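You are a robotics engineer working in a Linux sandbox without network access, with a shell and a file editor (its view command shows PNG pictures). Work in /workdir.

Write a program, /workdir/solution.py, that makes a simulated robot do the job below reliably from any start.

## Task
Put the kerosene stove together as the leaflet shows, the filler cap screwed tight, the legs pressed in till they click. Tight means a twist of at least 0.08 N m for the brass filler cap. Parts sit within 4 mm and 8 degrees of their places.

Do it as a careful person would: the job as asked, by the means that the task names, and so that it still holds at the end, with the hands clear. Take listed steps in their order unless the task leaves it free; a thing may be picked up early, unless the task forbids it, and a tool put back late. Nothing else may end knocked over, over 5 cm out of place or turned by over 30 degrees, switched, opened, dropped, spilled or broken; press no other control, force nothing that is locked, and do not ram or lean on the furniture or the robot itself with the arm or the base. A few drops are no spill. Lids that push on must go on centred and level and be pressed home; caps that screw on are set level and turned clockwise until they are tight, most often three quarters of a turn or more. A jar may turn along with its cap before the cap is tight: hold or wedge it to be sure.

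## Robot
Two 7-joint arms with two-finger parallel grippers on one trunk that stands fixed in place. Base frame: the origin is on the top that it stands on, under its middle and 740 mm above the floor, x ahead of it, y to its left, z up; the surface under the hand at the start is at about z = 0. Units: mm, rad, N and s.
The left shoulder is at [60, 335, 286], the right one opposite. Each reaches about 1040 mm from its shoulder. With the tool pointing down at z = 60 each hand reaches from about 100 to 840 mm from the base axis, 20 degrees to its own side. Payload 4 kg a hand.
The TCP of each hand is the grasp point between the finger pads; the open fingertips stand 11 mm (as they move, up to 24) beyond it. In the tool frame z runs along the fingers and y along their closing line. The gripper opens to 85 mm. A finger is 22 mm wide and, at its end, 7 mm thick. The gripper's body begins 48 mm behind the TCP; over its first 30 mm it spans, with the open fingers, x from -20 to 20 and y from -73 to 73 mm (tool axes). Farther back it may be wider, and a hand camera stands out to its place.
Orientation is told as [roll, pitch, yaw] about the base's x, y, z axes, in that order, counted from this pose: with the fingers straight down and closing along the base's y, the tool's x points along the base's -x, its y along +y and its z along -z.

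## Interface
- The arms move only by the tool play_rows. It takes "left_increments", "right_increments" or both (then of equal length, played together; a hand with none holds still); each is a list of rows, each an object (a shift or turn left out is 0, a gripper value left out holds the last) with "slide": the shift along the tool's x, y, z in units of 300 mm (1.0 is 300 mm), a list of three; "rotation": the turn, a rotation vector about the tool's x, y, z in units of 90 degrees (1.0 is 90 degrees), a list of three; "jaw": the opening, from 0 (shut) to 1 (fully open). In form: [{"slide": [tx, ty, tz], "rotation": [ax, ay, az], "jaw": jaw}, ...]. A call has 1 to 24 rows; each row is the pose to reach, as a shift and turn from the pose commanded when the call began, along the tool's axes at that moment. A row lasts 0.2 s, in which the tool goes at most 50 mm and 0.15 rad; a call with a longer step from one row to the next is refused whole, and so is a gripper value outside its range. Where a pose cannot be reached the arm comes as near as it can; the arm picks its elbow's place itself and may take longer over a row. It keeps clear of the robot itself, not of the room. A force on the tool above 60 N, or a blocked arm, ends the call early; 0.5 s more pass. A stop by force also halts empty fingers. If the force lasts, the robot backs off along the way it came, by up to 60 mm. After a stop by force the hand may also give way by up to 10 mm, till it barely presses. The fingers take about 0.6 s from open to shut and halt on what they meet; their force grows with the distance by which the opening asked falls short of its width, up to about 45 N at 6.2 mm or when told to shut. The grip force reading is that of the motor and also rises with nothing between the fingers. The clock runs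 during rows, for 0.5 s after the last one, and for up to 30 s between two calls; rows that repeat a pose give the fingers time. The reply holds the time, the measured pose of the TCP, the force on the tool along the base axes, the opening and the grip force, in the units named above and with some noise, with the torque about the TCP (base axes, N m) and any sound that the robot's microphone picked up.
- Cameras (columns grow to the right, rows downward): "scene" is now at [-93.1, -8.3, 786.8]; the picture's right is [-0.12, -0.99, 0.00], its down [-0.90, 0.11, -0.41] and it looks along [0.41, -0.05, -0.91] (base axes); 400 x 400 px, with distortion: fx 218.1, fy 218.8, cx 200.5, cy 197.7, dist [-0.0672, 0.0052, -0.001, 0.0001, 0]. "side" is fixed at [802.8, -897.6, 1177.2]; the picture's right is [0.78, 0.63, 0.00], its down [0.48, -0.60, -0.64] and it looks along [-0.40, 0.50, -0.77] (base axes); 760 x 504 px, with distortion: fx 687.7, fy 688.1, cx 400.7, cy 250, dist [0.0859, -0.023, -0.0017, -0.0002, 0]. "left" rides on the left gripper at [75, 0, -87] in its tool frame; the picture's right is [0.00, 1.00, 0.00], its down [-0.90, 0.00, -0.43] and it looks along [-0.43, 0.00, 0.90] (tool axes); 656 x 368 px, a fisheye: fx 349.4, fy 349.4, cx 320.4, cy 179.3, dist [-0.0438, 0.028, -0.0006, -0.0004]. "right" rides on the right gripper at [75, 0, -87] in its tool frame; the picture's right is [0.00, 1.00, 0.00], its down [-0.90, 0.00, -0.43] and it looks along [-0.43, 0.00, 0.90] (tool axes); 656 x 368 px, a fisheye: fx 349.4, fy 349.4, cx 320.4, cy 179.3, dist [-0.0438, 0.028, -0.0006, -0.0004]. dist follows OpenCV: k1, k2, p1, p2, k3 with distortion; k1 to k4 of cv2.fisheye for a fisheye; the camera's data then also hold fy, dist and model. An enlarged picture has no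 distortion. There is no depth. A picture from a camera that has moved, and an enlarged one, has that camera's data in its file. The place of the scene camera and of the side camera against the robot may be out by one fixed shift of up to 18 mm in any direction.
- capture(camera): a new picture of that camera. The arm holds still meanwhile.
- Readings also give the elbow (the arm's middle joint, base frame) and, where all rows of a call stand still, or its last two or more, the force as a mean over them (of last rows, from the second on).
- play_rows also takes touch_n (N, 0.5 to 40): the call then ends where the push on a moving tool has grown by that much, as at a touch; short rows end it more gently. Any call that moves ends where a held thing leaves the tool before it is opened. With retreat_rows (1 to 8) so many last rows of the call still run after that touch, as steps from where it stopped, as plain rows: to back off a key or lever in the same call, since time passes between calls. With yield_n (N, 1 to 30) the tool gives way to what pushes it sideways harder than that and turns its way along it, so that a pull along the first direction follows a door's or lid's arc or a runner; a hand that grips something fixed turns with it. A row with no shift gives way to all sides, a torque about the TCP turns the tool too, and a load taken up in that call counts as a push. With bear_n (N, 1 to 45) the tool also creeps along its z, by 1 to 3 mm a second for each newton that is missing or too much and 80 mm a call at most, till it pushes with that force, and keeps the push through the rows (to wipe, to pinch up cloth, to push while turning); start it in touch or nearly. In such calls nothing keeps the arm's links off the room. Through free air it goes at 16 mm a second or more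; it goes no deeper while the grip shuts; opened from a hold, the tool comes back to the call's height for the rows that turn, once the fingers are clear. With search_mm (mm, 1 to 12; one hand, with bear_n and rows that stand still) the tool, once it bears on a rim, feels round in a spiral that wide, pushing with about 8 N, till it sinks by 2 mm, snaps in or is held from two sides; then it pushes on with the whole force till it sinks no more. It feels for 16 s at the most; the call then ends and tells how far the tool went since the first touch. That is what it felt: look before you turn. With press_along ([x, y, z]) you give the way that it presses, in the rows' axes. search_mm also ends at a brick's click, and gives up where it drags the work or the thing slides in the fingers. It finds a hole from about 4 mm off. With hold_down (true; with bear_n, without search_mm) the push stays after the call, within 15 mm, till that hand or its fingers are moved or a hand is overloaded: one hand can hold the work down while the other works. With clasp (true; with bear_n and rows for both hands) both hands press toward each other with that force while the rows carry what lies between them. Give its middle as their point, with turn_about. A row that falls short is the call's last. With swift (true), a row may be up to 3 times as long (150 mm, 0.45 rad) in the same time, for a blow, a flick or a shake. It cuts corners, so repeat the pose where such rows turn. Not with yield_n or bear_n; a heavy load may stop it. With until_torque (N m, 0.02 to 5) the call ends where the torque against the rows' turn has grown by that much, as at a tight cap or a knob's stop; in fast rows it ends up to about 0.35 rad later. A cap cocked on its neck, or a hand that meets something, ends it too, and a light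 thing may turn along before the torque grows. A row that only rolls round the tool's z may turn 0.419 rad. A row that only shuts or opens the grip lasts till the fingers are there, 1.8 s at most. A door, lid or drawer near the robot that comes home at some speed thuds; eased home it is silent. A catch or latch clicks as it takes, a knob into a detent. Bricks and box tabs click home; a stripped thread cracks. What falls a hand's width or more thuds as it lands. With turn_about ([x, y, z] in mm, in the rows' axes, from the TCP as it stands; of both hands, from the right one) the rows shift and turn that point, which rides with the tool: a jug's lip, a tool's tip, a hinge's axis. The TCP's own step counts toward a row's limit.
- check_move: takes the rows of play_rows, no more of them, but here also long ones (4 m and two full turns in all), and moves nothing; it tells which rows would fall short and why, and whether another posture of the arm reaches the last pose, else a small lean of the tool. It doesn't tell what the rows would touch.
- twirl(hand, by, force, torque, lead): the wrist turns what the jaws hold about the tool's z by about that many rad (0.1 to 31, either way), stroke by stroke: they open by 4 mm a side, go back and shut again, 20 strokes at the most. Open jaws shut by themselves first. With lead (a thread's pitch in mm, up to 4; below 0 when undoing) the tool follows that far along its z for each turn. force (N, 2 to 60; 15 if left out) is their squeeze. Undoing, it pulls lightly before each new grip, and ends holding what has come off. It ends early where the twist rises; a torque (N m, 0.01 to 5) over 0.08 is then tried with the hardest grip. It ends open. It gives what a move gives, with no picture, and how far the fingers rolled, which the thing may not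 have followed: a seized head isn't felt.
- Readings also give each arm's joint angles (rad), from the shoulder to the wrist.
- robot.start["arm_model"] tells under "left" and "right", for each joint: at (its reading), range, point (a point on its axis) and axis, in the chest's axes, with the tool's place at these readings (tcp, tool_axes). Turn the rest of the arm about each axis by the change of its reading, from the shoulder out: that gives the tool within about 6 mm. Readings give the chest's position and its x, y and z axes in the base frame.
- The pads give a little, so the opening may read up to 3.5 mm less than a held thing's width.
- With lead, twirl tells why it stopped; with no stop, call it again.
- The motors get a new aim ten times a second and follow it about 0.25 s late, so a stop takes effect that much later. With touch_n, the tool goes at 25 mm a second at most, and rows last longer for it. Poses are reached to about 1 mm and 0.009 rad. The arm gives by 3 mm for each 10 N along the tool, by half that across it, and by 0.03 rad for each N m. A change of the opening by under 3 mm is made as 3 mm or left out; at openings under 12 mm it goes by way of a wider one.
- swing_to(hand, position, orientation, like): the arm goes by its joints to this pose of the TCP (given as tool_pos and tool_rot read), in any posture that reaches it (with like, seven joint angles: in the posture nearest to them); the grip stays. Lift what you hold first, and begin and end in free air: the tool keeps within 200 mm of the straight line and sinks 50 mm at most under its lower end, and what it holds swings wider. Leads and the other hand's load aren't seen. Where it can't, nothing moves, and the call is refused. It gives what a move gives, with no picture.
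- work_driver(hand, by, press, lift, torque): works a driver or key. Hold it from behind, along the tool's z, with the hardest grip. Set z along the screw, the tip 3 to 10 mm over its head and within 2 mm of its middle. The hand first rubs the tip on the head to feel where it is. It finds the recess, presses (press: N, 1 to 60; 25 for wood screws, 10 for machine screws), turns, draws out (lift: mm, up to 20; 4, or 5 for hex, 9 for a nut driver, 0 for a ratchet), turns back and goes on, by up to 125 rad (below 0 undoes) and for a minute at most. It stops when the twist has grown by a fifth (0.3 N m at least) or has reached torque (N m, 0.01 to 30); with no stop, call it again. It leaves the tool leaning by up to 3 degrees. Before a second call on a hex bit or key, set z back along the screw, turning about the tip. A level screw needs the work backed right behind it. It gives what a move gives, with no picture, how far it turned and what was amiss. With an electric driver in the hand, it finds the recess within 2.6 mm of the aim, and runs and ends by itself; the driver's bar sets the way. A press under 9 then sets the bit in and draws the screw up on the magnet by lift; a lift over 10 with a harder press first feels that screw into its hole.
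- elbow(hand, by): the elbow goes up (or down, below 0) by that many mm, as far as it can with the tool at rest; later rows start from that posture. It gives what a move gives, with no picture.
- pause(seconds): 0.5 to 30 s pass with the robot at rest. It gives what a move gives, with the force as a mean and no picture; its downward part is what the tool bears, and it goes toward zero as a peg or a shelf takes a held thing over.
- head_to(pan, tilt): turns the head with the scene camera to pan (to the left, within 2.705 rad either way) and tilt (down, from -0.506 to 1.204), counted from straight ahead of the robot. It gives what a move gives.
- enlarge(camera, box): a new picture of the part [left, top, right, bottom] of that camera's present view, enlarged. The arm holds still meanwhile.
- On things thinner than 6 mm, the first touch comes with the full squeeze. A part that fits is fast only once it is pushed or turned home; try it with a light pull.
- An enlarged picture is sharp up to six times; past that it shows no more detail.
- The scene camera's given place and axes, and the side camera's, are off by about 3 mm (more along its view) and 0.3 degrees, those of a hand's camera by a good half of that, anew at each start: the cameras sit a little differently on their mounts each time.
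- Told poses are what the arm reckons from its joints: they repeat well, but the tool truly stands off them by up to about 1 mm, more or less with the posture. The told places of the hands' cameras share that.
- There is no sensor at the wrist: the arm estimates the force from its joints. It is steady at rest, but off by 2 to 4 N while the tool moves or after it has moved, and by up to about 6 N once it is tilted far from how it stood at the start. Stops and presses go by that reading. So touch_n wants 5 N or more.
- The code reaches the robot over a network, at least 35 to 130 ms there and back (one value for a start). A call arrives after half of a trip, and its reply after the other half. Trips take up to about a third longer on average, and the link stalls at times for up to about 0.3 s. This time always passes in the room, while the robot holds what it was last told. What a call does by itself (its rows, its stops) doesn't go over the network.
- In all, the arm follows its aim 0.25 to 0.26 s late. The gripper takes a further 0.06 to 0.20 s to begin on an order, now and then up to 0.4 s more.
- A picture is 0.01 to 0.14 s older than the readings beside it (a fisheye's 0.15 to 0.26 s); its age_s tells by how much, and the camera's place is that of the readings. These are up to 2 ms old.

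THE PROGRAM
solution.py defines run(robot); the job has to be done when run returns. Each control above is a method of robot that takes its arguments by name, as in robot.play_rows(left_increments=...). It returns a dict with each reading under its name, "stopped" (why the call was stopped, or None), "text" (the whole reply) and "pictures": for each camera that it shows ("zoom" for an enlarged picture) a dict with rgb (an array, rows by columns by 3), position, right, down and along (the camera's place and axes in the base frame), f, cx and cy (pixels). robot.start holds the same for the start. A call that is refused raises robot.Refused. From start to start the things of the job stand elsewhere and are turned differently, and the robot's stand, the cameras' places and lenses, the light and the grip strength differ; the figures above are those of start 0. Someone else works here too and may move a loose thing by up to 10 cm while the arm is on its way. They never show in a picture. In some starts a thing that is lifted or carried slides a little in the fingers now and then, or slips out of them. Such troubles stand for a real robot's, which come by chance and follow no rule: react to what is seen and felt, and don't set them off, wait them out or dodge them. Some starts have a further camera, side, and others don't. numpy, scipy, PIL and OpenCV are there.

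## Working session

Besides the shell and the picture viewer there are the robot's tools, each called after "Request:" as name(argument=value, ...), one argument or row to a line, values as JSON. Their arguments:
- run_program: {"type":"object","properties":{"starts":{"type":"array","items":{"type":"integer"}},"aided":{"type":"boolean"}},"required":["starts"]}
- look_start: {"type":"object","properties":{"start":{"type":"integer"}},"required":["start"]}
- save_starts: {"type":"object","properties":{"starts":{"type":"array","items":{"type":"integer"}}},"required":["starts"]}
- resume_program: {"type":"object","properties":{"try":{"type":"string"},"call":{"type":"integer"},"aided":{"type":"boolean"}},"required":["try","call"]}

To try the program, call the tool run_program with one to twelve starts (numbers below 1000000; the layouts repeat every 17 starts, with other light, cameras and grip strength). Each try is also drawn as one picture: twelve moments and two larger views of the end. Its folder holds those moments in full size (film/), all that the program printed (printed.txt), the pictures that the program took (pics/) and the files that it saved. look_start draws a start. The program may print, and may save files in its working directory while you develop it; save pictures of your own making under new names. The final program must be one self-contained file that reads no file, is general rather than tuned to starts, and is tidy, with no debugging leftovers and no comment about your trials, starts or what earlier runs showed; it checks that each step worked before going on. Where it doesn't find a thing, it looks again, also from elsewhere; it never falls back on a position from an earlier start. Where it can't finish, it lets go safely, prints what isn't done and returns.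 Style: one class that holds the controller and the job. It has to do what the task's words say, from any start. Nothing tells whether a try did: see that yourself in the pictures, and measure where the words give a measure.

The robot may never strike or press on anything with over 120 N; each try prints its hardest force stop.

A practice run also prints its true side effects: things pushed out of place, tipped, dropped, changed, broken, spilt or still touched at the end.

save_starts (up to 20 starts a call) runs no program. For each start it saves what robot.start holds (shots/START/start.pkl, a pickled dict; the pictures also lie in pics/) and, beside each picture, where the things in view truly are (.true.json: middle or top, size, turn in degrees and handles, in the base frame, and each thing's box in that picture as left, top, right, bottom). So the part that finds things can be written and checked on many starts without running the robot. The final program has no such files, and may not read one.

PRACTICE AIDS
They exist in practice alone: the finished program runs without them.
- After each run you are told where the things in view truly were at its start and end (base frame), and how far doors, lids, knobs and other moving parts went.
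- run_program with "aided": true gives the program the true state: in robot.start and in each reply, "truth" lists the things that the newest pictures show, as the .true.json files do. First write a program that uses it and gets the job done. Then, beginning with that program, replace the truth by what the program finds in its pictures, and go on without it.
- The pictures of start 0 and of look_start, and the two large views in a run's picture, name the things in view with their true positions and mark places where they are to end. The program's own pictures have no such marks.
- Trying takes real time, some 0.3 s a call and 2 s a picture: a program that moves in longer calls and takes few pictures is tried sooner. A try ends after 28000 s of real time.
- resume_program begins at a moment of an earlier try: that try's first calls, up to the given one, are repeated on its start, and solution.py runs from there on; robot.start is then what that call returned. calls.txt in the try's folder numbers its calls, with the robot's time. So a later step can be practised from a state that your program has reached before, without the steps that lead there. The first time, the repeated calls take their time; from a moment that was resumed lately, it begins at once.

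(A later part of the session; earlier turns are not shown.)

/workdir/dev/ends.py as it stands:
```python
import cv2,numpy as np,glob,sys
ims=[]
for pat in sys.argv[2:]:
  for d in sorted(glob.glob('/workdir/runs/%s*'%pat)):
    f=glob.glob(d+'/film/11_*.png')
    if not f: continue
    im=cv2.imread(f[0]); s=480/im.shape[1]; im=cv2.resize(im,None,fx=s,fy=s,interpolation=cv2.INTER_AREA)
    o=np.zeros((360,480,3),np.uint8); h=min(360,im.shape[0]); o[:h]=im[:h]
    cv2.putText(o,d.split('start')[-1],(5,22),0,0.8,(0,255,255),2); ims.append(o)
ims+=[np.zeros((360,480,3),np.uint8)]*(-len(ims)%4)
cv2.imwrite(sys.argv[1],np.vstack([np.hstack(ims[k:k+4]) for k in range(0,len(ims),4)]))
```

Request:
run_program(
  starts=[1006,163,164,165,166,167],
)

```text
start 1006: the program ran to its end; ended at 3476 s after 1286 calls; force stops 0; side effects: wick stove leaflet on the floor; picture: runs/071_start1006/film.png
truly, at the start (base frame, mm): stiff wick middle [256.0, -245.0, 33.0], turned -20.0 degrees; stiff wick middle [269.0, -208.0, 33.0], turned -20.0 degrees; stiff wick middle [293.0, -259.0, 33.0], turned -20.0 degrees; stiff wick middle [307.0, -221.0, 33.0], turned -20.0 degrees; stiff wick middle [331.0, -273.0, 33.0], turned -20.0 degrees; stiff wick middle [344.0, -235.0, 33.0], turned -20.0 degrees; narrow flame tube middle [34.0, 165.0, 40.0], turned 87.0 degrees; brass flame spreader middle [49.0, -102.0, 13.0], turned 8.0 degrees; wide flame tube middle [190.0, 1.0, 44.0], turned 101.0 degrees; stove top ring middle [702.0, 23.0, 8.0], turned 0.0 degrees; iron pot rest middle [851.0, -84.0, 15.0], turned 44.0 degrees; iron pot rest middle [756.0, -254.0, 15.0], turned -149.0 degrees; iron pot rest middle [901.0, -263.0, 15.0], turned -52.0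 degrees; brass filler cap middle [331.0, 147.0, 9.0], turned 111.0 degrees; stove leg middle [578.0, -205.0, 74.0], turned -28.0 degrees; stove leg middle [618.0, -226.0, 74.0], turned -28.0 degrees
truly, at the end (base frame, mm): stiff wick middle [484.0, -33.0, 79.0], turned 16.0 degrees; stiff wick middle [449.0, -91.0, 79.0], turned 0.0 degrees; stiff wick middle [501.0, -63.0, 79.0], turned 33.0 degrees; stiff wick middle [432.0, -62.0, 79.0], turned -1.0 degrees; stiff wick middle [483.0, -92.0, 79.0], turned 0.0 degrees; stiff wick middle [450.0, -33.0, 79.0], turned 0.0 degrees; narrow flame tube middle [466.0, -62.0, 119.0], turned 28.0 degrees; brass flame spreader middle [466.0, -62.0, 165.0], turned 53.0 degrees; wide flame tube middle [466.0, -63.0, 123.0], turned 131.0 degrees; stove top ring middle [467.0, -62.0, 184.0], turned 0.0 degrees; iron pot rest middle [467.0, -123.0, 197.0], turned -90.0 degrees; iron pot rest middle [415.0, -32.0, 197.0], turned 150.0 degrees; iron pot rest middle [541.0, -153.0, 11.0], turned 37.0 degrees; brass filler cap middle [466.0, -148.0, 59.0], turned 113.0 degrees; stove leg middle [467.0, 13.0, 120.0], turned 57.0 degrees; stove leg middle [401.0, -99.0, 120.0], turned 164.0 degrees
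 seemed to be
no rest is where one seemed to be
no rest is where one seemed to be
a place cannot be looked at
a place cannot be looked at
a place cannot be looked at
a place cannot be looked at
no rest is where one seemed to be
no rest is where one seemed to be
no rest is where one seemed to be
a place cannot be looked at
no rest is where one seemed to be
a place cannot be looked at
no rest is where one seemed to be
no rest is where one seemed to be
no rest is where one seemed to be
no rest is where one seemed to be
no rest is where one seemed to be
no rest is where one seemed to be
a place cannot be looked at
the rest cannot be reached
no rest is where one seemed to be
the rest cannot be reached
no rest is where one seemed to be
a place cannot be looked at
no rest is where one seemed to be
a place cannot be looked at
no rest is where one seemed to be
a place cannot be looked at
a place cannot be looked at
no rest is where one seemed to be
no rest is where one seemed to be
no rest is where one seemed to be
no rest is where one seemed to be
a place cannot be looked at
a place cannot be looked at
no rest is where one seemed to be
no rest is where one seemed to be
no rest is where one seemed to be
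no rest is where one seemed to be
a place cannot be looked at
the rest cannot be reached
no rest is where one seemed to be
no rest is where one seemed to be
a place cannot be looked at
a place cannot be looked at
no rest is where one seemed to be
no rest is where one seemed to be
a place cannot be looked at
a place cannot be looked at
no rest is where one seemed to be
no rest is where one seemed to be
a place cannot be looked at
a place cannot be looked at
no rest is where one seemed to be
a place cannot be looked at
no rest is where one seemed to be
no rest is where one seemed to be
a place cannot be looked at
no rest is where one seemed to be
the rest cannot be reached
a place cannot be looked at
a place cannot be looked at
a place cannot be looked at
a place cannot be looked at
no rest is where one seemed to be
no rest is where one seemed to be
no rest is where one seemed to be
no rest is where one seemed to be
a place cannot be looked at
no rest is where one seemed to be
no rest is where one seemed to be
no rest is where one seemed to be
no rest is where one seemed to be
no rest is where one seemed to be
a place cannot be looked at
no rest is where one seemed to be
no rest is where one seemed to be
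the rest cannot be reached
giving up on the rest
Not done: rest

start 163: the program ran to its end; ended at 1333 s after 691 calls; force stops 0; side effects: none; picture: runs/071_start163/film.png
truly, at the start (base frame, mm): stiff wick middle [113.0, -4.0, 33.0], turned -82.0 degrees; stiff wick middle [152.0, 2.0, 33.0], turned -82.0 degrees; stiff wick middle [118.0, -44.0, 33.0], turned -82.0 degrees; stiff wick middle [158.0, -38.0, 33.0], turned -82.0 degrees; stiff wick middle [124.0, -83.0, 33.0], turned -82.0 degrees; stiff wick middle [163.0, -78.0, 33.0], turned -82.0 degrees; narrow flame tube middle [466.0, -88.0, 40.0], turned 52.0 degrees; brass flame spreader middle [269.0, 146.0, 13.0], turned -49.0 degrees; wide flame tube middle [388.0, 84.0, 44.0], turned -77.0 degrees; stove top ring middle [377.0, -419.0, 8.0], turned -90.0 degrees; iron pot rest middle [284.0, -571.0, 15.0], turned 108.0 degrees; iron pot rest middle [32.0, -421.0, 15.0], turned 152.0 degrees; iron pot rest middle [249.0, -624.0, 15.0], turned 85.0 degrees; brass filler cap middle [50.0, 86.0, 9.0], turned -71.0 degrees; stove leg middle [206.0, -350.0, 74.0], turned -71.0 degrees; stove leg middle [220.0, -393.0, 74.0], turned -71.0 degrees
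truly, at the end (base frame, mm): stiff wick middle [321.0, -201.0, 79.0], turned 45.0 degrees; stiff wick middle [292.0, -218.0, 79.0], turned -75.0 degrees; stiff wick middle [262.0, -200.0, 79.0], turned -46.0 degrees; stiff wick middle [293.0, -150.0, 79.0], turned -76.0 degrees; stiff wick middle [263.0, -167.0, 79.0], turned -75.0 degrees; stiff wick middle [322.0, -167.0, 79.0], turned -76.0 degrees; narrow flame tube middle [292.0, -184.0, 119.0], turned 36.0 degrees; brass flame spreader middle [293.0, -184.0, 165.0], turned -80.0 degrees; wide flame tube middle [291.0, -183.0, 123.0], turned -31.0 degrees; stove top ring middle [292.0, -184.0, 184.0], turned -91.0 degrees; iron pot rest middle [323.0, -132.0, 197.0], turned 60.0 degrees; iron pot rest middle [321.0, -236.0, 197.0], turned -61.0 degrees; iron pot rest middle [232.0, -183.0, 197.0], turned 179.0 degrees; brass filler cap middle [206.0, -183.0, 59.0], turned -144.0 degrees; stove leg middle [367.0, -184.0, 120.0], turned -105.0 degrees; stove leg middle [255.0, -119.0, 120.0], turned -46.0 degrees
the ring slipped out of the right hand
The stove is together.

start 164: the program ran to its end; ended at 1253 s after 653 calls; force stops 0; side effects: none; picture: runs/071_start164/film.png
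truly, at the start (base frame, mm): stiff wick middle [175.0, 166.0, 33.0], turned -110.0 degrees; stiff wick middle [213.0, 152.0, 33.0], turned -110.0 degrees; stiff wick middle [162.0, 128.0, 33.0], turned -110.0 degrees; stiff wick middle [199.0, 114.0, 33.0], turned -110.0 degrees; stiff wick middle [148.0, 91.0, 33.0], turned -110.0 degrees; stiff wick middle [185.0, 77.0, 33.0], turned -110.0 degrees; narrow flame tube middle [275.0, 352.0, 40.0], turned 173.0 degrees; brass flame spreader middle [427.0, 380.0, 13.0], turned 133.0 degrees; wide flame tube middle [462.0, 259.0, 44.0], turned -60.0 degrees; stove top ring middle [412.0, -242.0, 8.0], turned -90.0 degrees; iron pot rest middle [323.0, -394.0, 15.0], turned -34.0 degrees; iron pot rest middle [266.0, -432.0, 15.0], turned -47.0 degrees; iron pot rest middle [285.0, -327.0, 15.0], turned -45.0 degrees; brass filler cap middle [357.0, 322.0, 9.0], turned 160.0 degrees; stove leg middle [230.0, -167.0, 74.0], turned -94.0 degrees; stove leg middle [227.0, -211.0, 74.0], turned -94.0 degrees
truly, at the end (base frame, mm): stiff wick middle [357.0, -23.0, 79.0], turned -134.0 degrees; stiff wick middle [298.0, 11.0, 79.0], turned -115.0 degrees; stiff wick middle [328.0, -40.0, 79.0], turned -134.0 degrees; stiff wick middle [327.0, 28.0, 79.0], turned -135.0 degrees; stiff wick middle [356.0, 11.0, 79.0], turned -135.0 degrees; narrow flame tube middle [328.0, -6.0, 119.0], turned 144.0 degrees; brass flame spreader middle [328.0, -6.0, 165.0], turned 73.0 degrees; wide flame tube middle [327.0, -6.0, 123.0], turned -105.0 degrees; stove top ring middle [327.0, -6.0, 184.0], turned -90.0 degrees; iron pot rest middle [267.0, -6.0, 197.0], turned 179.0 degrees; iron pot rest middle [358.0, -59.0, 197.0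], turned -60.0 degrees; iron pot rest middle [358.0, 46.0, 197.0], turned 60.0 degrees; brass filler cap middle [241.0, -7.0, 59.0], turned 121.0 degrees; stove leg middle [402.0, -6.0, 120.0], turned 33.0 degrees; stove leg middle [289.0, 58.0, 120.0], turned 75.0 degrees; stove leg middle [290.0, -72.0, 120.0], turned 75.0 degrees
the spreader slipped out of the left hand
the ring is not where it was
The stove is together.

start 165: the program ran to its end; ended at 1253 s after 663 calls; force stops 0; side effects: none; picture: runs/071_start165/film.png
truly, at the start (base frame, mm): stiff wick middle [218.0, 325.0, 33.0], turned -113.0 degrees; stiff wick middle [255.0, 310.0, 33.0], turned -113.0 degrees; stiff wick middle [202.0, 288.0, 33.0], turned -113.0 degrees; stiff wick middle [239.0, 273.0, 33.0], turned -113.0 degrees; stiff wick middle [187.0, 251.0, 33.0], turned -113.0 degrees; stiff wick middle [224.0, 236.0, 33.0], turned -113.0 degrees; narrow flame tube middle [379.0, 237.0, 40.0], turned -128.0 degrees; brass flame spreader middle [326.0, 412.0, 13.0], turned 163.0 degrees; wide flame tube middle [485.0, 334.0, 44.0], turned 131.0 degrees; stove top ring middle [377.0, -207.0, 8.0], turned -90.0 degrees; iron pot rest middle [276.0, -324.0, 15.0], turned -46.0 degrees; iron pot rest middle [237.0, -348.0, 15.0], turned -107.0 degrees; iron pot rest middle [263.0, -411.0, 15.0], turned 42.0 degrees; brass filler cap middle [286.0, 473.0, 9.0], turned 8.0 degrees; stove leg middle [252.0, -163.0, 74.0], turned -127.0 degrees; stove leg middle [225.0, -199.0, 74.0], turned -127.0 degrees
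truly, at the end (base frame, mm): stiff wick middle [320.0, 11.0, 79.0], turned -137.0 degrees; stiff wick middle [291.0, -5.0, 79.0], turned -135.0 degrees; stiff wick middle [262.0, 12.0, 79.0], turned -135.0 degrees; stiff wick middle [262.0, 46.0, 79.0], turned -118.0 degrees; stiff wick middle [292.0, 62.0, 79.0], turned -135.0 degrees; stiff wick middle [321.0, 45.0, 79.0], turned -135.0 degrees; narrow flame tube middle [292.0, 28.0, 119.0], turned -129.0 degrees; brass flame spreader middle [292.0, 28.0, 165.0], turned 87.0 degrees; wide flame tube middle [292.0, 29.0, 123.0], turned 71.0 degrees; stove top ring middle [291.0, 29.0, 184.0], turned -90.0 degrees; iron pot rest middle [322.0, 80.0, 197.0], turned 59.0 degrees; iron pot rest middle [231.0, 29.0, 197.0], turned 180.0 degrees; iron pot rest middle [321.0, -24.0, 197.0], turned -60.0 degrees; brass filler cap middle [205.0, 29.0, 59.0], turned -86.0 degrees; stove leg middle [366.0, 28.0, 120.0], turned -30.0 degrees; stove leg middle [254.0, 94.0, 120.0], turned -44.0 degrees
no rest is where one seemed to be
the cap is not where it was
the wide tube slipped out of the left hand
The stove is together.

start 166: the program ran to its end; ended at 1527 s after 811 calls; force stops 0; side effects: none; picture: runs/071_start166/film.png
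truly, at the start (base frame, mm): stiff wick middle [133.0, 267.0, 33.0], turned -64.0 degrees; stiff wick middle [169.0, 285.0, 33.0], turned -64.0 degrees; stiff wick middle [151.0, 231.0, 33.0], turned -64.0 degrees; stiff wick middle [187.0, 249.0, 33.0], turned -64.0 degrees; stiff wick middle [168.0, 195.0, 33.0], turned -64.0 degrees; stiff wick middle [204.0, 213.0, 33.0], turned -64.0 degrees; narrow flame tube middle [499.0, 313.0, 40.0], turned -49.0 degrees; brass flame spreader middle [522.0, 219.0, 13.0], turned -72.0 degrees; wide flame tube middle [338.0, 381.0, 44.0], turned 57.0 degrees; stove top ring middle [412.0, -171.0, 8.0], turned -90.0 degrees; iron pot rest middle [115.0, -169.0, 15.0], turned 91.0 degrees; iron pot rest middle [406.0, -421.0, 15.0], turned 88.0 degrees; iron pot rest middle [152.0, -238.0, 15.0], turned 169.0 degrees; brass filler cap middle [240.0, 301.0, 9.0], turned -55.0 degrees; stove leg middle [185.0, -42.0, 74.0], turned -91.0 degrees; stove leg middle [184.0, -87.0, 74.0], turned -91.0 degrees
truly, at the end (base frame, mm): stiff wick middle [357.0, 47.0, 79.0], turned -45.0 degrees; stiff wick middle [327.0, 30.0, 79.0], turned 15.0 degrees; stiff wick middle [297.0, 82.0, 79.0], turned -75.0 degrees; stiff wick middle [327.0, 98.0, 79.0], turned -90.0 degrees; stiff wick middle [357.0, 81.0, 79.0], turned -90.0 degrees; narrow flame tube middle [327.0, 63.0, 119.0], turned -93.0 degrees; brass flame spreader middle [326.0, 63.0, 165.0], turned -103.0 degrees; wide flame tube middle [326.0, 64.0, 123.0], turned -4.0 degrees; stove top ring middle [327.0, 64.0, 184.0], turned -90.0 degrees; iron pot rest middle [357.0, 116.0, 197.0], turned 60.0 degrees; iron pot rest middle [356.0, 11.0, 197.0], turned -60.0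 degrees; iron pot rest middle [267.0, 64.0, 197.0], turned -180.0 degrees; brass filler cap middle [241.0, 64.0, 59.0], turned -68.0 degrees; stove leg middle [402.0, 63.0, 120.0], turned 30.0 degrees; stove leg middle [290.0, 129.0, 120.0], turned 74.0 degrees; stove leg middle [289.0, -1.0, 120.0], turned 74.0 degrees
the rest does not go in
no rest is where one seemed to be
no rest is where one seemed to be
The stove is together.

start 167: the program ran to its end; ended at 1214 s after 627 calls; force stops 0; side effects: none; picture: runs/071_start167/film.png
truly, at the start (base frame, mm): stiff wick middle [106.0, 249.0, 33.0], turned -117.0 degrees; stiff wick middle [142.0, 232.0, 33.0], turned -117.0 degrees; stiff wick middle [89.0, 214.0, 33.0], turned -117.0 degrees; stiff wick middle [124.0, 196.0, 33.0], turned -117.0 degrees; stiff wick middle [71.0, 178.0, 33.0], turned -117.0 degrees; stiff wick middle [106.0, 160.0, 33.0], turned -117.0 degrees; narrow flame tube middle [421.0, 201.0, 40.0], turned 154.0 degrees; brass flame spreader middle [255.0, 348.0, 13.0], turned -44.0 degrees; wide flame tube middle [388.0, 332.0, 44.0], turned 141.0 degrees; stove top ring middle [377.0, -207.0, 8.0], turned -90.0 degrees; iron pot rest middle [262.0, -423.0, 15.0], turned -33.0 degrees; iron pot rest middle [143.0, -281.0, 15.0], turned 172.0 degrees; iron pot rest middle [214.0, -303.0, 15.0], turned 24.0 degrees; brass filler cap middle [487.0, 439.0, 9.0], turned -156.0 degrees; stove leg middle [134.0, -96.0, 74.0], turned -109.0 degrees; stove leg middle [120.0, -138.0, 74.0], turned -109.0 degrees
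truly, at the end (base frame, mm): stiff wick middle [322.0, 11.0, 79.0], turned -104.0 degrees; stiff wick middle [263.0, 45.0, 79.0], turned -135.0 degrees; stiff wick middle [292.0, -6.0, 79.0], turned 15.0 degrees; stiff wick middle [292.0, 62.0, 79.0], turned -135.0 degrees; stiff wick middle [264.0, 11.0, 79.0], turned -150.0 degrees; stiff wick middle [322.0, 45.0, 79.0], turned -149.0 degrees; narrow flame tube middle [293.0, 28.0, 119.0], turned 124.0 degrees; brass flame spreader middle [294.0, 28.0, 165.0], turned -58.0 degrees; wide flame tube middle [293.0, 28.0, 123.0], turned 76.0 degrees; stove top ring middle [292.0, 28.0, 184.0], turned -90.0 degrees; iron pot rest middle [322.0, -24.0, 197.0], turned -59.0 degrees; iron pot rest middle [232.0, 28.0, 197.0], turned 180.0 degrees; iron pot rest middle [322.0, 80.0, 197.0], turned 60.0 degrees; brass filler cap middle [206.0, 28.0, 59.0], turned 131.0 degrees; stove leg middle [367.0, 28.0, 120.0], turned -30.0 degrees; stove leg middle [255.0, 93.0, 120.0], turned 75.0 degrees
The stove is together.
```

```bash
cd /workdir; uniq -c runs/071_start1006/printed.txt | head -40
```

```text
      1 the rest slipped out of the right hand
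      2 a place cannot be looked at
      1 no rest is where one seemed to be
      2 a place cannot be looked at
      3 no rest is where one seemed to be
      4 a place cannot be looked at
      3 no rest is where one seemed to be
      1 a place cannot be looked at
      1 no rest is where one seemed to be
      1 a place cannot be looked at
      6 no rest is where one seemed to be
      1 a place cannot be looked at
      1 the rest cannot be reached
      1 no rest is where one seemed to be
      1 the rest cannot be reached
      1 no rest is where one seemed to be
      1 a place cannot be looked at
      1 no rest is where one seemed to be
      1 a place cannot be looked at
      1 no rest is where one seemed to be
      2 a place cannot be looked at
      4 no rest is where one seemed to be
      2 a place cannot be looked at
      4 no rest is where one seemed to be
      1 a place cannot be looked at
      1 the rest cannot be reached
      2 no rest is where one seemed to be
      2 a place cannot be looked at
      2 no rest is where one seemed to be
      2 a place cannot be looked at
      2 no rest is where one seemed to be
      2 a place cannot be looked at
      1 no rest is where one seemed to be
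      1 a place cannot be looked at
      2 no rest is where one seemed to be
      1 a place cannot be looked at
      1 no rest is where one seemed to be
      1 the rest cannot be reached
      4 a place cannot be looked at
      4 no rest is where one seemed to be
```

View /workdir/runs/071_start1006/film.png

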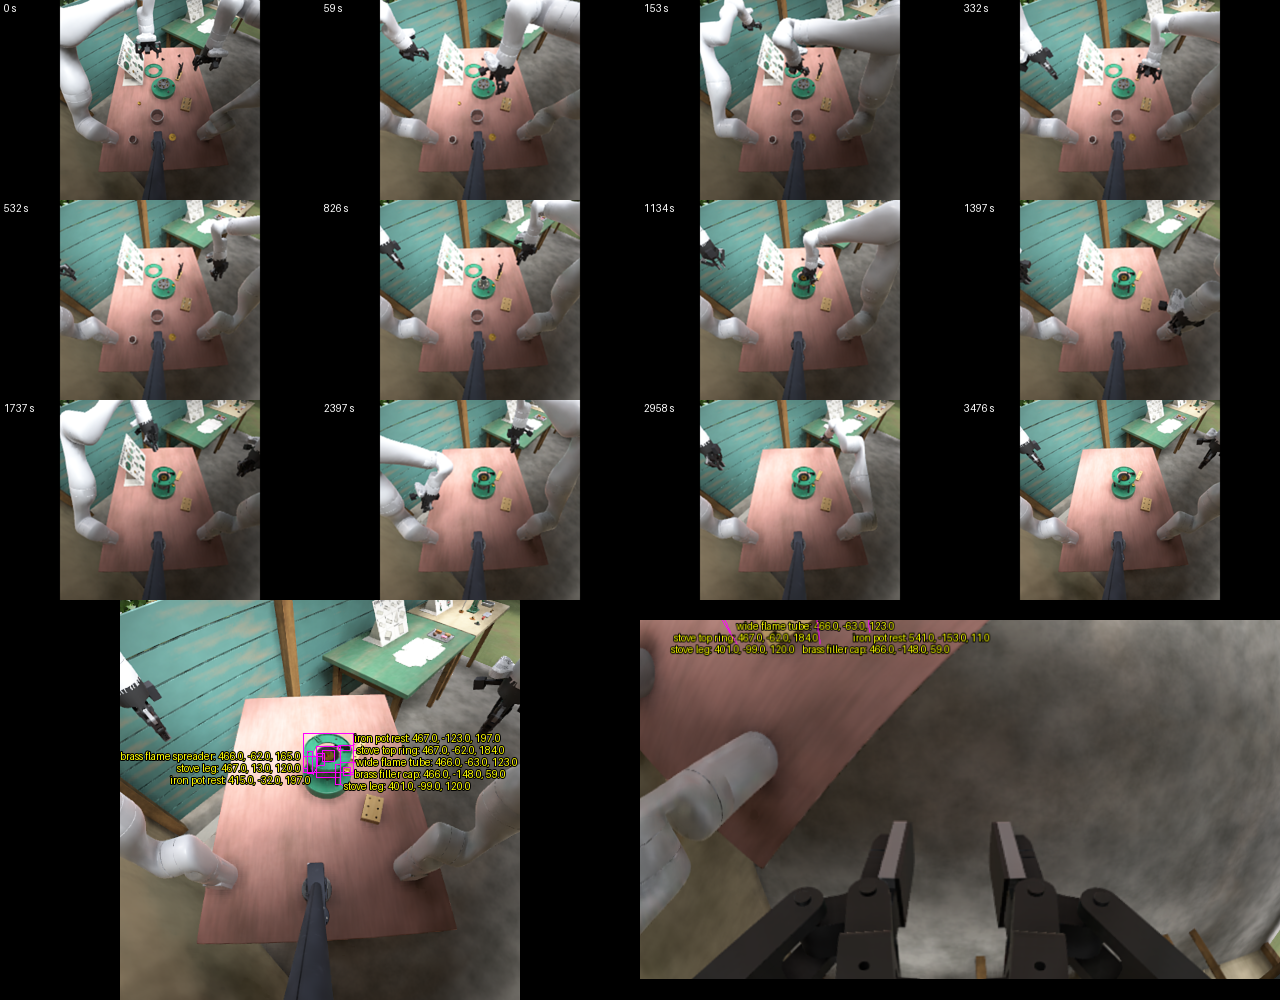

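Request:
run_program(
  starts=[168,169,170,171,172],
)

```text
start 168: the program ran to its end; ended at 1198 s after 632 calls; force stops 0; side effects: none; picture: runs/072_start168/film.png
truly, at the start (base frame, mm): stiff wick middle [203.0, 285.0, 33.0], turned -124.0 degrees; stiff wick middle [236.0, 263.0, 33.0], turned -124.0 degrees; stiff wick middle [181.0, 252.0, 33.0], turned -124.0 degrees; stiff wick middle [214.0, 230.0, 33.0], turned -124.0 degrees; stiff wick middle [159.0, 219.0, 33.0], turned -124.0 degrees; stiff wick middle [192.0, 197.0, 33.0], turned -124.0 degrees; narrow flame tube middle [316.0, 305.0, 40.0], turned -118.0 degrees; brass flame spreader middle [271.0, 415.0, 13.0], turned -5.0 degrees; wide flame tube middle [480.0, 296.0, 44.0], turned 127.0 degrees; stove top ring middle [377.0, -207.0, 8.0], turned -90.0 degrees; iron pot rest middle [176.0, -407.0, 15.0], turned 19.0 degrees; iron pot rest middle [334.0, -419.0, 15.0], turned -72.0 degrees; iron pot rest middle [245.0, -390.0, 15.0], turned 180.0 degrees; brass filler cap middle [306.0, 488.0, 9.0], turned 125.0 degrees; stove leg middle [144.0, -58.0, 74.0], turned -53.0 degrees; stove leg middle [172.0, -94.0, 74.0], turned -53.0 degrees
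truly, at the end (base frame, mm): stiff wick middle [320.0, 11.0, 79.0], turned -151.0 degrees; stiff wick middle [263.0, 12.0, 79.0], turned -135.0 degrees; stiff wick middle [291.0, -6.0, 79.0], turned -150.0 degrees; stiff wick middle [292.0, 63.0, 79.0], turned -136.0 degrees; stiff wick middle [262.0, 46.0, 79.0], turned -135.0 degrees; stiff wick middle [322.0, 45.0, 79.0], turned -151.0 degrees; narrow flame tube middle [292.0, 29.0, 119.0], turned -134.0 degrees; brass flame spreader middle [292.0, 29.0, 165.0], turned -20.0 degrees; wide flame tube middle [292.0, 28.0, 123.0], turned 81.0 degrees; stove top ring middle [292.0, 29.0, 184.0], turned -90.0 degrees; iron pot rest middle [232.0, 29.0, 197.0], turned -180.0 degrees; iron pot rest middle [322.0, -24.0, 197.0], turned -60.0 degrees; iron pot rest middle [323.0, 81.0, 197.0], turned 60.0 degrees; brass filler cap middle [206.0, 29.0, 59.0], turned 35.0 degrees; stove leg middle [255.0, 94.0, 120.0], turned 90.0 degrees; stove leg middle [367.0, 28.0, 120.0], turned 15.0 degrees
The stove is together.

start 169: the program ran to its end; ended at 1133 s after 616 calls; force stops 0; side effects: none; picture: runs/072_start169/film.png
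truly, at the start (base frame, mm): stiff wick middle [230.0, 282.0, 33.0], turned -87.0 degrees; stiff wick middle [270.0, 285.0, 33.0], turned -87.0 degrees; stiff wick middle [232.0, 242.0, 33.0], turned -87.0 degrees; stiff wick middle [272.0, 245.0, 33.0], turned -87.0 degrees; stiff wick middle [234.0, 202.0, 33.0], turned -87.0 degrees; stiff wick middle [274.0, 205.0, 33.0], turned -87.0 degrees; narrow flame tube middle [519.0, 123.0, 40.0], turned -114.0 degrees; brass flame spreader middle [393.0, 425.0, 13.0], turned 81.0 degrees; wide flame tube middle [473.0, 310.0, 44.0], turned 27.0 degrees; stove top ring middle [412.0, -242.0, 8.0], turned -90.0 degrees; iron pot rest middle [168.0, -260.0, 15.0], turned -73.0 degrees; iron pot rest middle [281.0, -447.0, 15.0], turned -94.0 degrees; iron pot rest middle [251.0, -365.0, 15.0], turned 28.0 degrees; brass filler cap middle [294.0, 399.0, 9.0], turned 21.0 degrees; stove leg middle [145.0, -134.0, 74.0], turned -106.0 degrees; stove leg middle [133.0, -177.0, 74.0], turned -106.0 degrees
truly, at the end (base frame, mm): stiff wick middle [357.0, -24.0, 79.0], turned -120.0 degrees; stiff wick middle [327.0, -40.0, 79.0], turned -105.0 degrees; stiff wick middle [298.0, -23.0, 79.0], turned -105.0 degrees; stiff wick middle [298.0, 11.0, 79.0], turned -105.0 degrees; stiff wick middle [327.0, 28.0, 79.0], turned -106.0 degrees; stiff wick middle [357.0, 10.0, 79.0], turned -105.0 degrees; narrow flame tube middle [327.0, -6.0, 119.0], turned -115.0 degrees; brass flame spreader middle [327.0, -6.0, 165.0], turned 20.0 degrees; wide flame tube middle [326.0, -7.0, 123.0], turned -4.0 degrees; stove top ring middle [327.0, -7.0, 184.0], turned -90.0 degrees; iron pot rest middle [357.0, 46.0, 197.0], turned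 60.0 degrees; iron pot rest middle [357.0, -60.0, 197.0], turned -60.0 degrees; iron pot rest middle [266.0, -7.0, 197.0], turned -180.0 degrees; brass filler cap middle [241.0, -6.0, 59.0], turned 129.0 degrees; stove leg middle [402.0, -7.0, 120.0], turned -149.0 degrees; stove leg middle [290.0, 59.0, 120.0], turned -45.0 degrees
The stove is together.

start 170: the program ran to its end; ended at 1166 s after 636 calls; force stops 0; side effects: none; picture: runs/072_start170/film.png
truly, at the start (base frame, mm): stiff wick middle [148.0, 173.0, 33.0], turned -91.0 degrees; stiff wick middle [188.0, 172.0, 33.0], turned -91.0 degrees; stiff wick middle [148.0, 133.0, 33.0], turned -91.0 degrees; stiff wick middle [188.0, 132.0, 33.0], turned -91.0 degrees; stiff wick middle [147.0, 93.0, 33.0], turned -91.0 degrees; stiff wick middle [187.0, 92.0, 33.0], turned -91.0 degrees; narrow flame tube middle [399.0, 149.0, 40.0], turned -95.0 degrees; brass flame spreader middle [428.0, 350.0, 13.0], turned 141.0 degrees; wide flame tube middle [505.0, 225.0, 44.0], turned 105.0 degrees; stove top ring middle [374.0, -315.0, 8.0], turned -90.0 degrees; iron pot rest middle [271.0, -462.0, 15.0], turned -62.0 degrees; iron pot rest middle [159.0, -487.0, 15.0], turned 105.0 degrees; iron pot rest middle [250.0, -524.0, 15.0], turned -170.0 degrees; brass filler cap middle [275.0, 365.0, 9.0], turned -80.0 degrees; stove leg middle [148.0, -157.0, 74.0], turned -117.0 degrees; stove leg middle [128.0, -197.0, 74.0], turned -117.0 degrees
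truly, at the end (base frame, mm): stiff wick middle [321.0, -59.0, 79.0], turned -120.0 degrees; stiff wick middle [292.0, -76.0, 79.0], turned -120.0 degrees; stiff wick middle [262.0, -59.0, 79.0], turned -119.0 degrees; stiff wick middle [292.0, -8.0, 79.0], turned -105.0 degrees; stiff wick middle [262.0, -25.0, 79.0], turned -119.0 degrees; stiff wick middle [320.0, -25.0, 79.0], turned -120.0 degrees; narrow flame tube middle [291.0, -43.0, 119.0], turned -94.0 degrees; brass flame spreader middle [291.0, -43.0, 165.0], turned 81.0 degrees; wide flame tube middle [292.0, -43.0, 123.0], turned 60.0 degrees; stove top ring middle [291.0, -43.0, 184.0], turned -90.0 degrees; iron pot rest middle [321.0, 10.0, 197.0], turned 60.0 degrees; iron pot rest middle [230.0, -43.0, 197.0], turned -180.0 degrees; iron pot rest middle [322.0, -95.0, 197.0], turned -60.0 degrees; brass filler cap middle [205.0, -43.0, 59.0], turned 28.0 degrees; stove leg middle [366.0, -43.0, 120.0], turned -166.0 degrees; stove leg middle [254.0, 22.0, 120.0], turned -45.0 degrees
The stove is together.

start 171: the program ran to its end; ended at 1232 s after 649 calls; force stops 0; side effects: none; picture: runs/072_start171/film.png
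truly, at the start (base frame, mm): stiff wick middle [139.0, 103.0, 33.0], turned -84.0 degrees; stiff wick middle [179.0, 107.0, 33.0], turned -84.0 degrees; stiff wick middle [143.0, 64.0, 33.0], turned -84.0 degrees; stiff wick middle [183.0, 68.0, 33.0], turned -84.0 degrees; stiff wick middle [147.0, 24.0, 33.0], turned -84.0 degrees; stiff wick middle [187.0, 28.0, 33.0], turned -84.0 degrees; narrow flame tube middle [542.0, -3.0, 40.0], turned 2.0 degrees; brass flame spreader middle [266.0, 200.0, 13.0], turned 157.0 degrees; wide flame tube middle [392.0, 159.0, 44.0], turned -120.0 degrees; stove top ring middle [377.0, -348.0, 8.0], turned -90.0 degrees; iron pot rest middle [131.0, -476.0, 15.0], turned -8.0 degrees; iron pot rest middle [195.0, -562.0, 15.0], turned -132.0 degrees; iron pot rest middle [314.0, -585.0, 15.0], turned 49.0 degrees; brass filler cap middle [43.0, 215.0, 9.0], turned 166.0 degrees; stove leg middle [136.0, -270.0, 74.0], turned -56.0 degrees; stove leg middle [161.0, -307.0, 74.0], turned -56.0 degrees
truly, at the end (base frame, mm): stiff wick middle [321.0, -130.0, 79.0], turned -126.0 degrees; stiff wick middle [292.0, -147.0, 79.0], turned -126.0 degrees; stiff wick middle [262.0, -130.0, 79.0], turned -126.0 degrees; stiff wick middle [262.0, -96.0, 79.0], turned -104.0 degrees; stiff wick middle [292.0, -79.0, 79.0], turned -120.0 degrees; stiff wick middle [321.0, -96.0, 79.0], turned -132.0 degrees; narrow flame tube middle [291.0, -114.0, 119.0], turned 33.0 degrees; brass flame spreader middle [292.0, -114.0, 165.0], turned 126.0 degrees; wide flame tube middle [291.0, -112.0, 123.0], turned -57.0 degrees; stove top ring middle [291.0, -113.0, 184.0], turned -90.0 degrees; iron pot rest middle [321.0, -60.0, 197.0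], turned 60.0 degrees; iron pot rest middle [231.0, -113.0, 197.0], turned 180.0 degrees; iron pot rest middle [322.0, -165.0, 197.0], turned -60.0 degrees; brass filler cap middle [205.0, -113.0, 59.0], turned -70.0 degrees; stove leg middle [366.0, -113.0, 120.0], turned -90.0 degrees; stove leg middle [254.0, -48.0, 120.0], turned -15.0 degrees
The stove is together.

start 172: the program ran to its end; ended at 1197 s after 633 calls; force stops 0; side effects: none; picture: runs/072_start172/film.png
truly, at the start (base frame, mm): stiff wick middle [320.0, 251.0, 33.0], turned -83.0 degrees; stiff wick middle [360.0, 256.0, 33.0], turned -83.0 degrees; stiff wick middle [325.0, 211.0, 33.0], turned -83.0 degrees; stiff wick middle [365.0, 216.0, 33.0], turned -83.0 degrees; stiff wick middle [330.0, 172.0, 33.0], turned -83.0 degrees; stiff wick middle [370.0, 177.0, 33.0], turned -83.0 degrees; narrow flame tube middle [266.0, 348.0, 40.0], turned -166.0 degrees; brass flame spreader middle [175.0, 388.0, 13.0], turned 143.0 degrees; wide flame tube middle [458.0, 368.0, 44.0], turned 161.0 degrees; stove top ring middle [377.0, -207.0, 8.0], turned -90.0 degrees; iron pot rest middle [224.0, -316.0, 15.0], turned -159.0 degrees; iron pot rest middle [149.0, -265.0, 15.0], turned -101.0 degrees; iron pot rest middle [158.0, -401.0, 15.0], turned 33.0 degrees; brass filler cap middle [127.0, 139.0, 9.0], turned 156.0 degrees; stove leg middle [134.0, -128.0, 74.0], turned -113.0 degrees; stove leg middle [116.0, -169.0, 74.0], turned -113.0 degrees
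truly, at the end (base frame, mm): stiff wick middle [289.0, -6.0, 79.0], turned -91.0 degrees; stiff wick middle [319.0, 12.0, 79.0], turned -91.0 degrees; stiff wick middle [260.0, 46.0, 79.0], turned -91.0 degrees; stiff wick middle [260.0, 12.0, 79.0], turned -91.0 degrees; stiff wick middle [319.0, 45.0, 79.0], turned -91.0 degrees; stiff wick middle [290.0, 62.0, 79.0], turned -76.0 degrees; narrow flame tube middle [290.0, 29.0, 119.0], turned 179.0 degrees; brass flame spreader middle [290.0, 29.0, 165.0], turned -143.0 degrees; wide flame tube middle [290.0, 28.0, 123.0], turned 102.0 degrees; stove top ring middle [290.0, 28.0, 184.0], turned -91.0 degrees; iron pot rest middle [230.0, 29.0, 197.0], turned 178.0 degrees; iron pot rest middle [321.0, 80.0, 197.0], turned 59.0 degrees; iron pot rest middle [319.0, -25.0, 197.0], turned -61.0 degrees; brass filler cap middle [204.0, 29.0, 59.0], turned 100.0 degrees; stove leg middle [365.0, 28.0, 120.0], turned 30.0 degrees; stove leg middle [253.0, 94.0, 120.0], turned -45.0 degrees
The stove is together.
```

```bash
cd /workdir; cmp solution.py dev/final_071.py && cmp solution.py runs/072_start172/solution.py && echo same; tail -4 solution.py; python3 dev/ends.py /tmp/ends.png 071 072
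```

```text
same


def run(robot):
    StoveBuilder(robot).run()
```

View /tmp/ends.png

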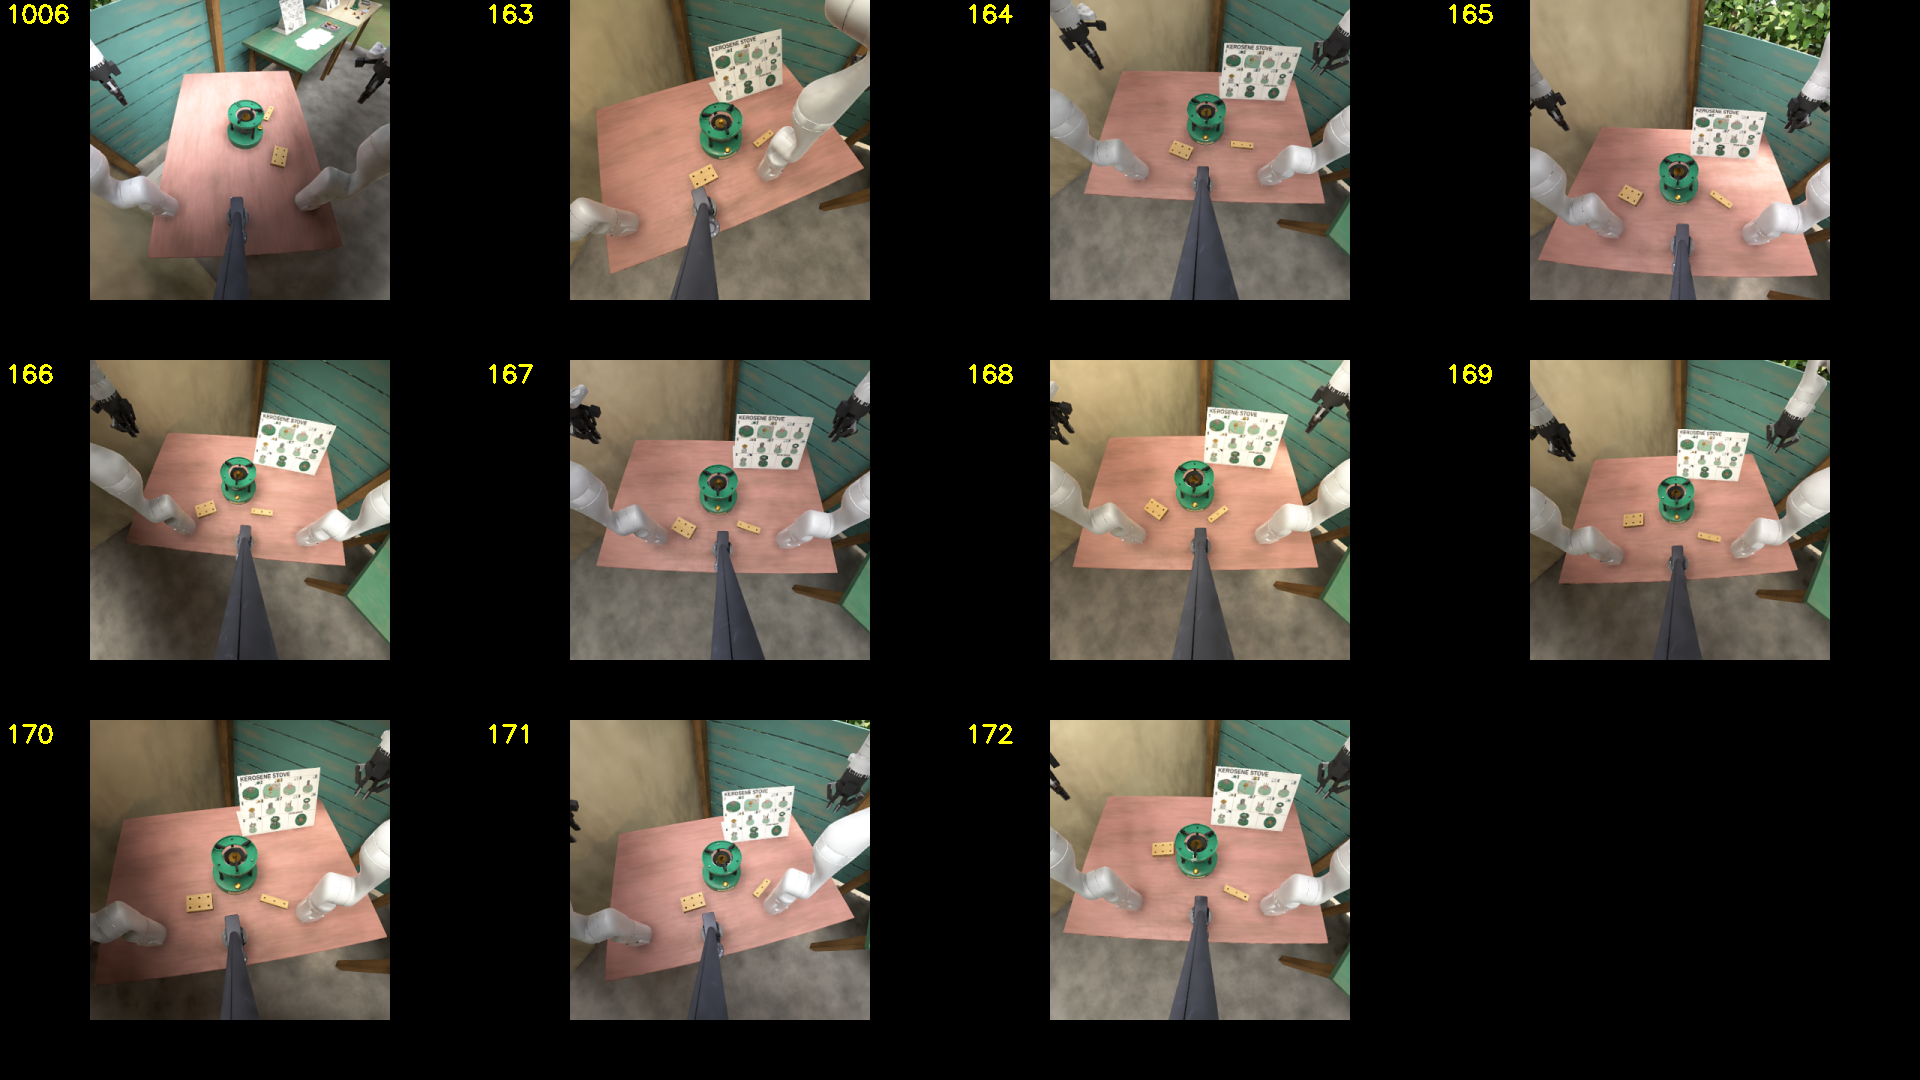

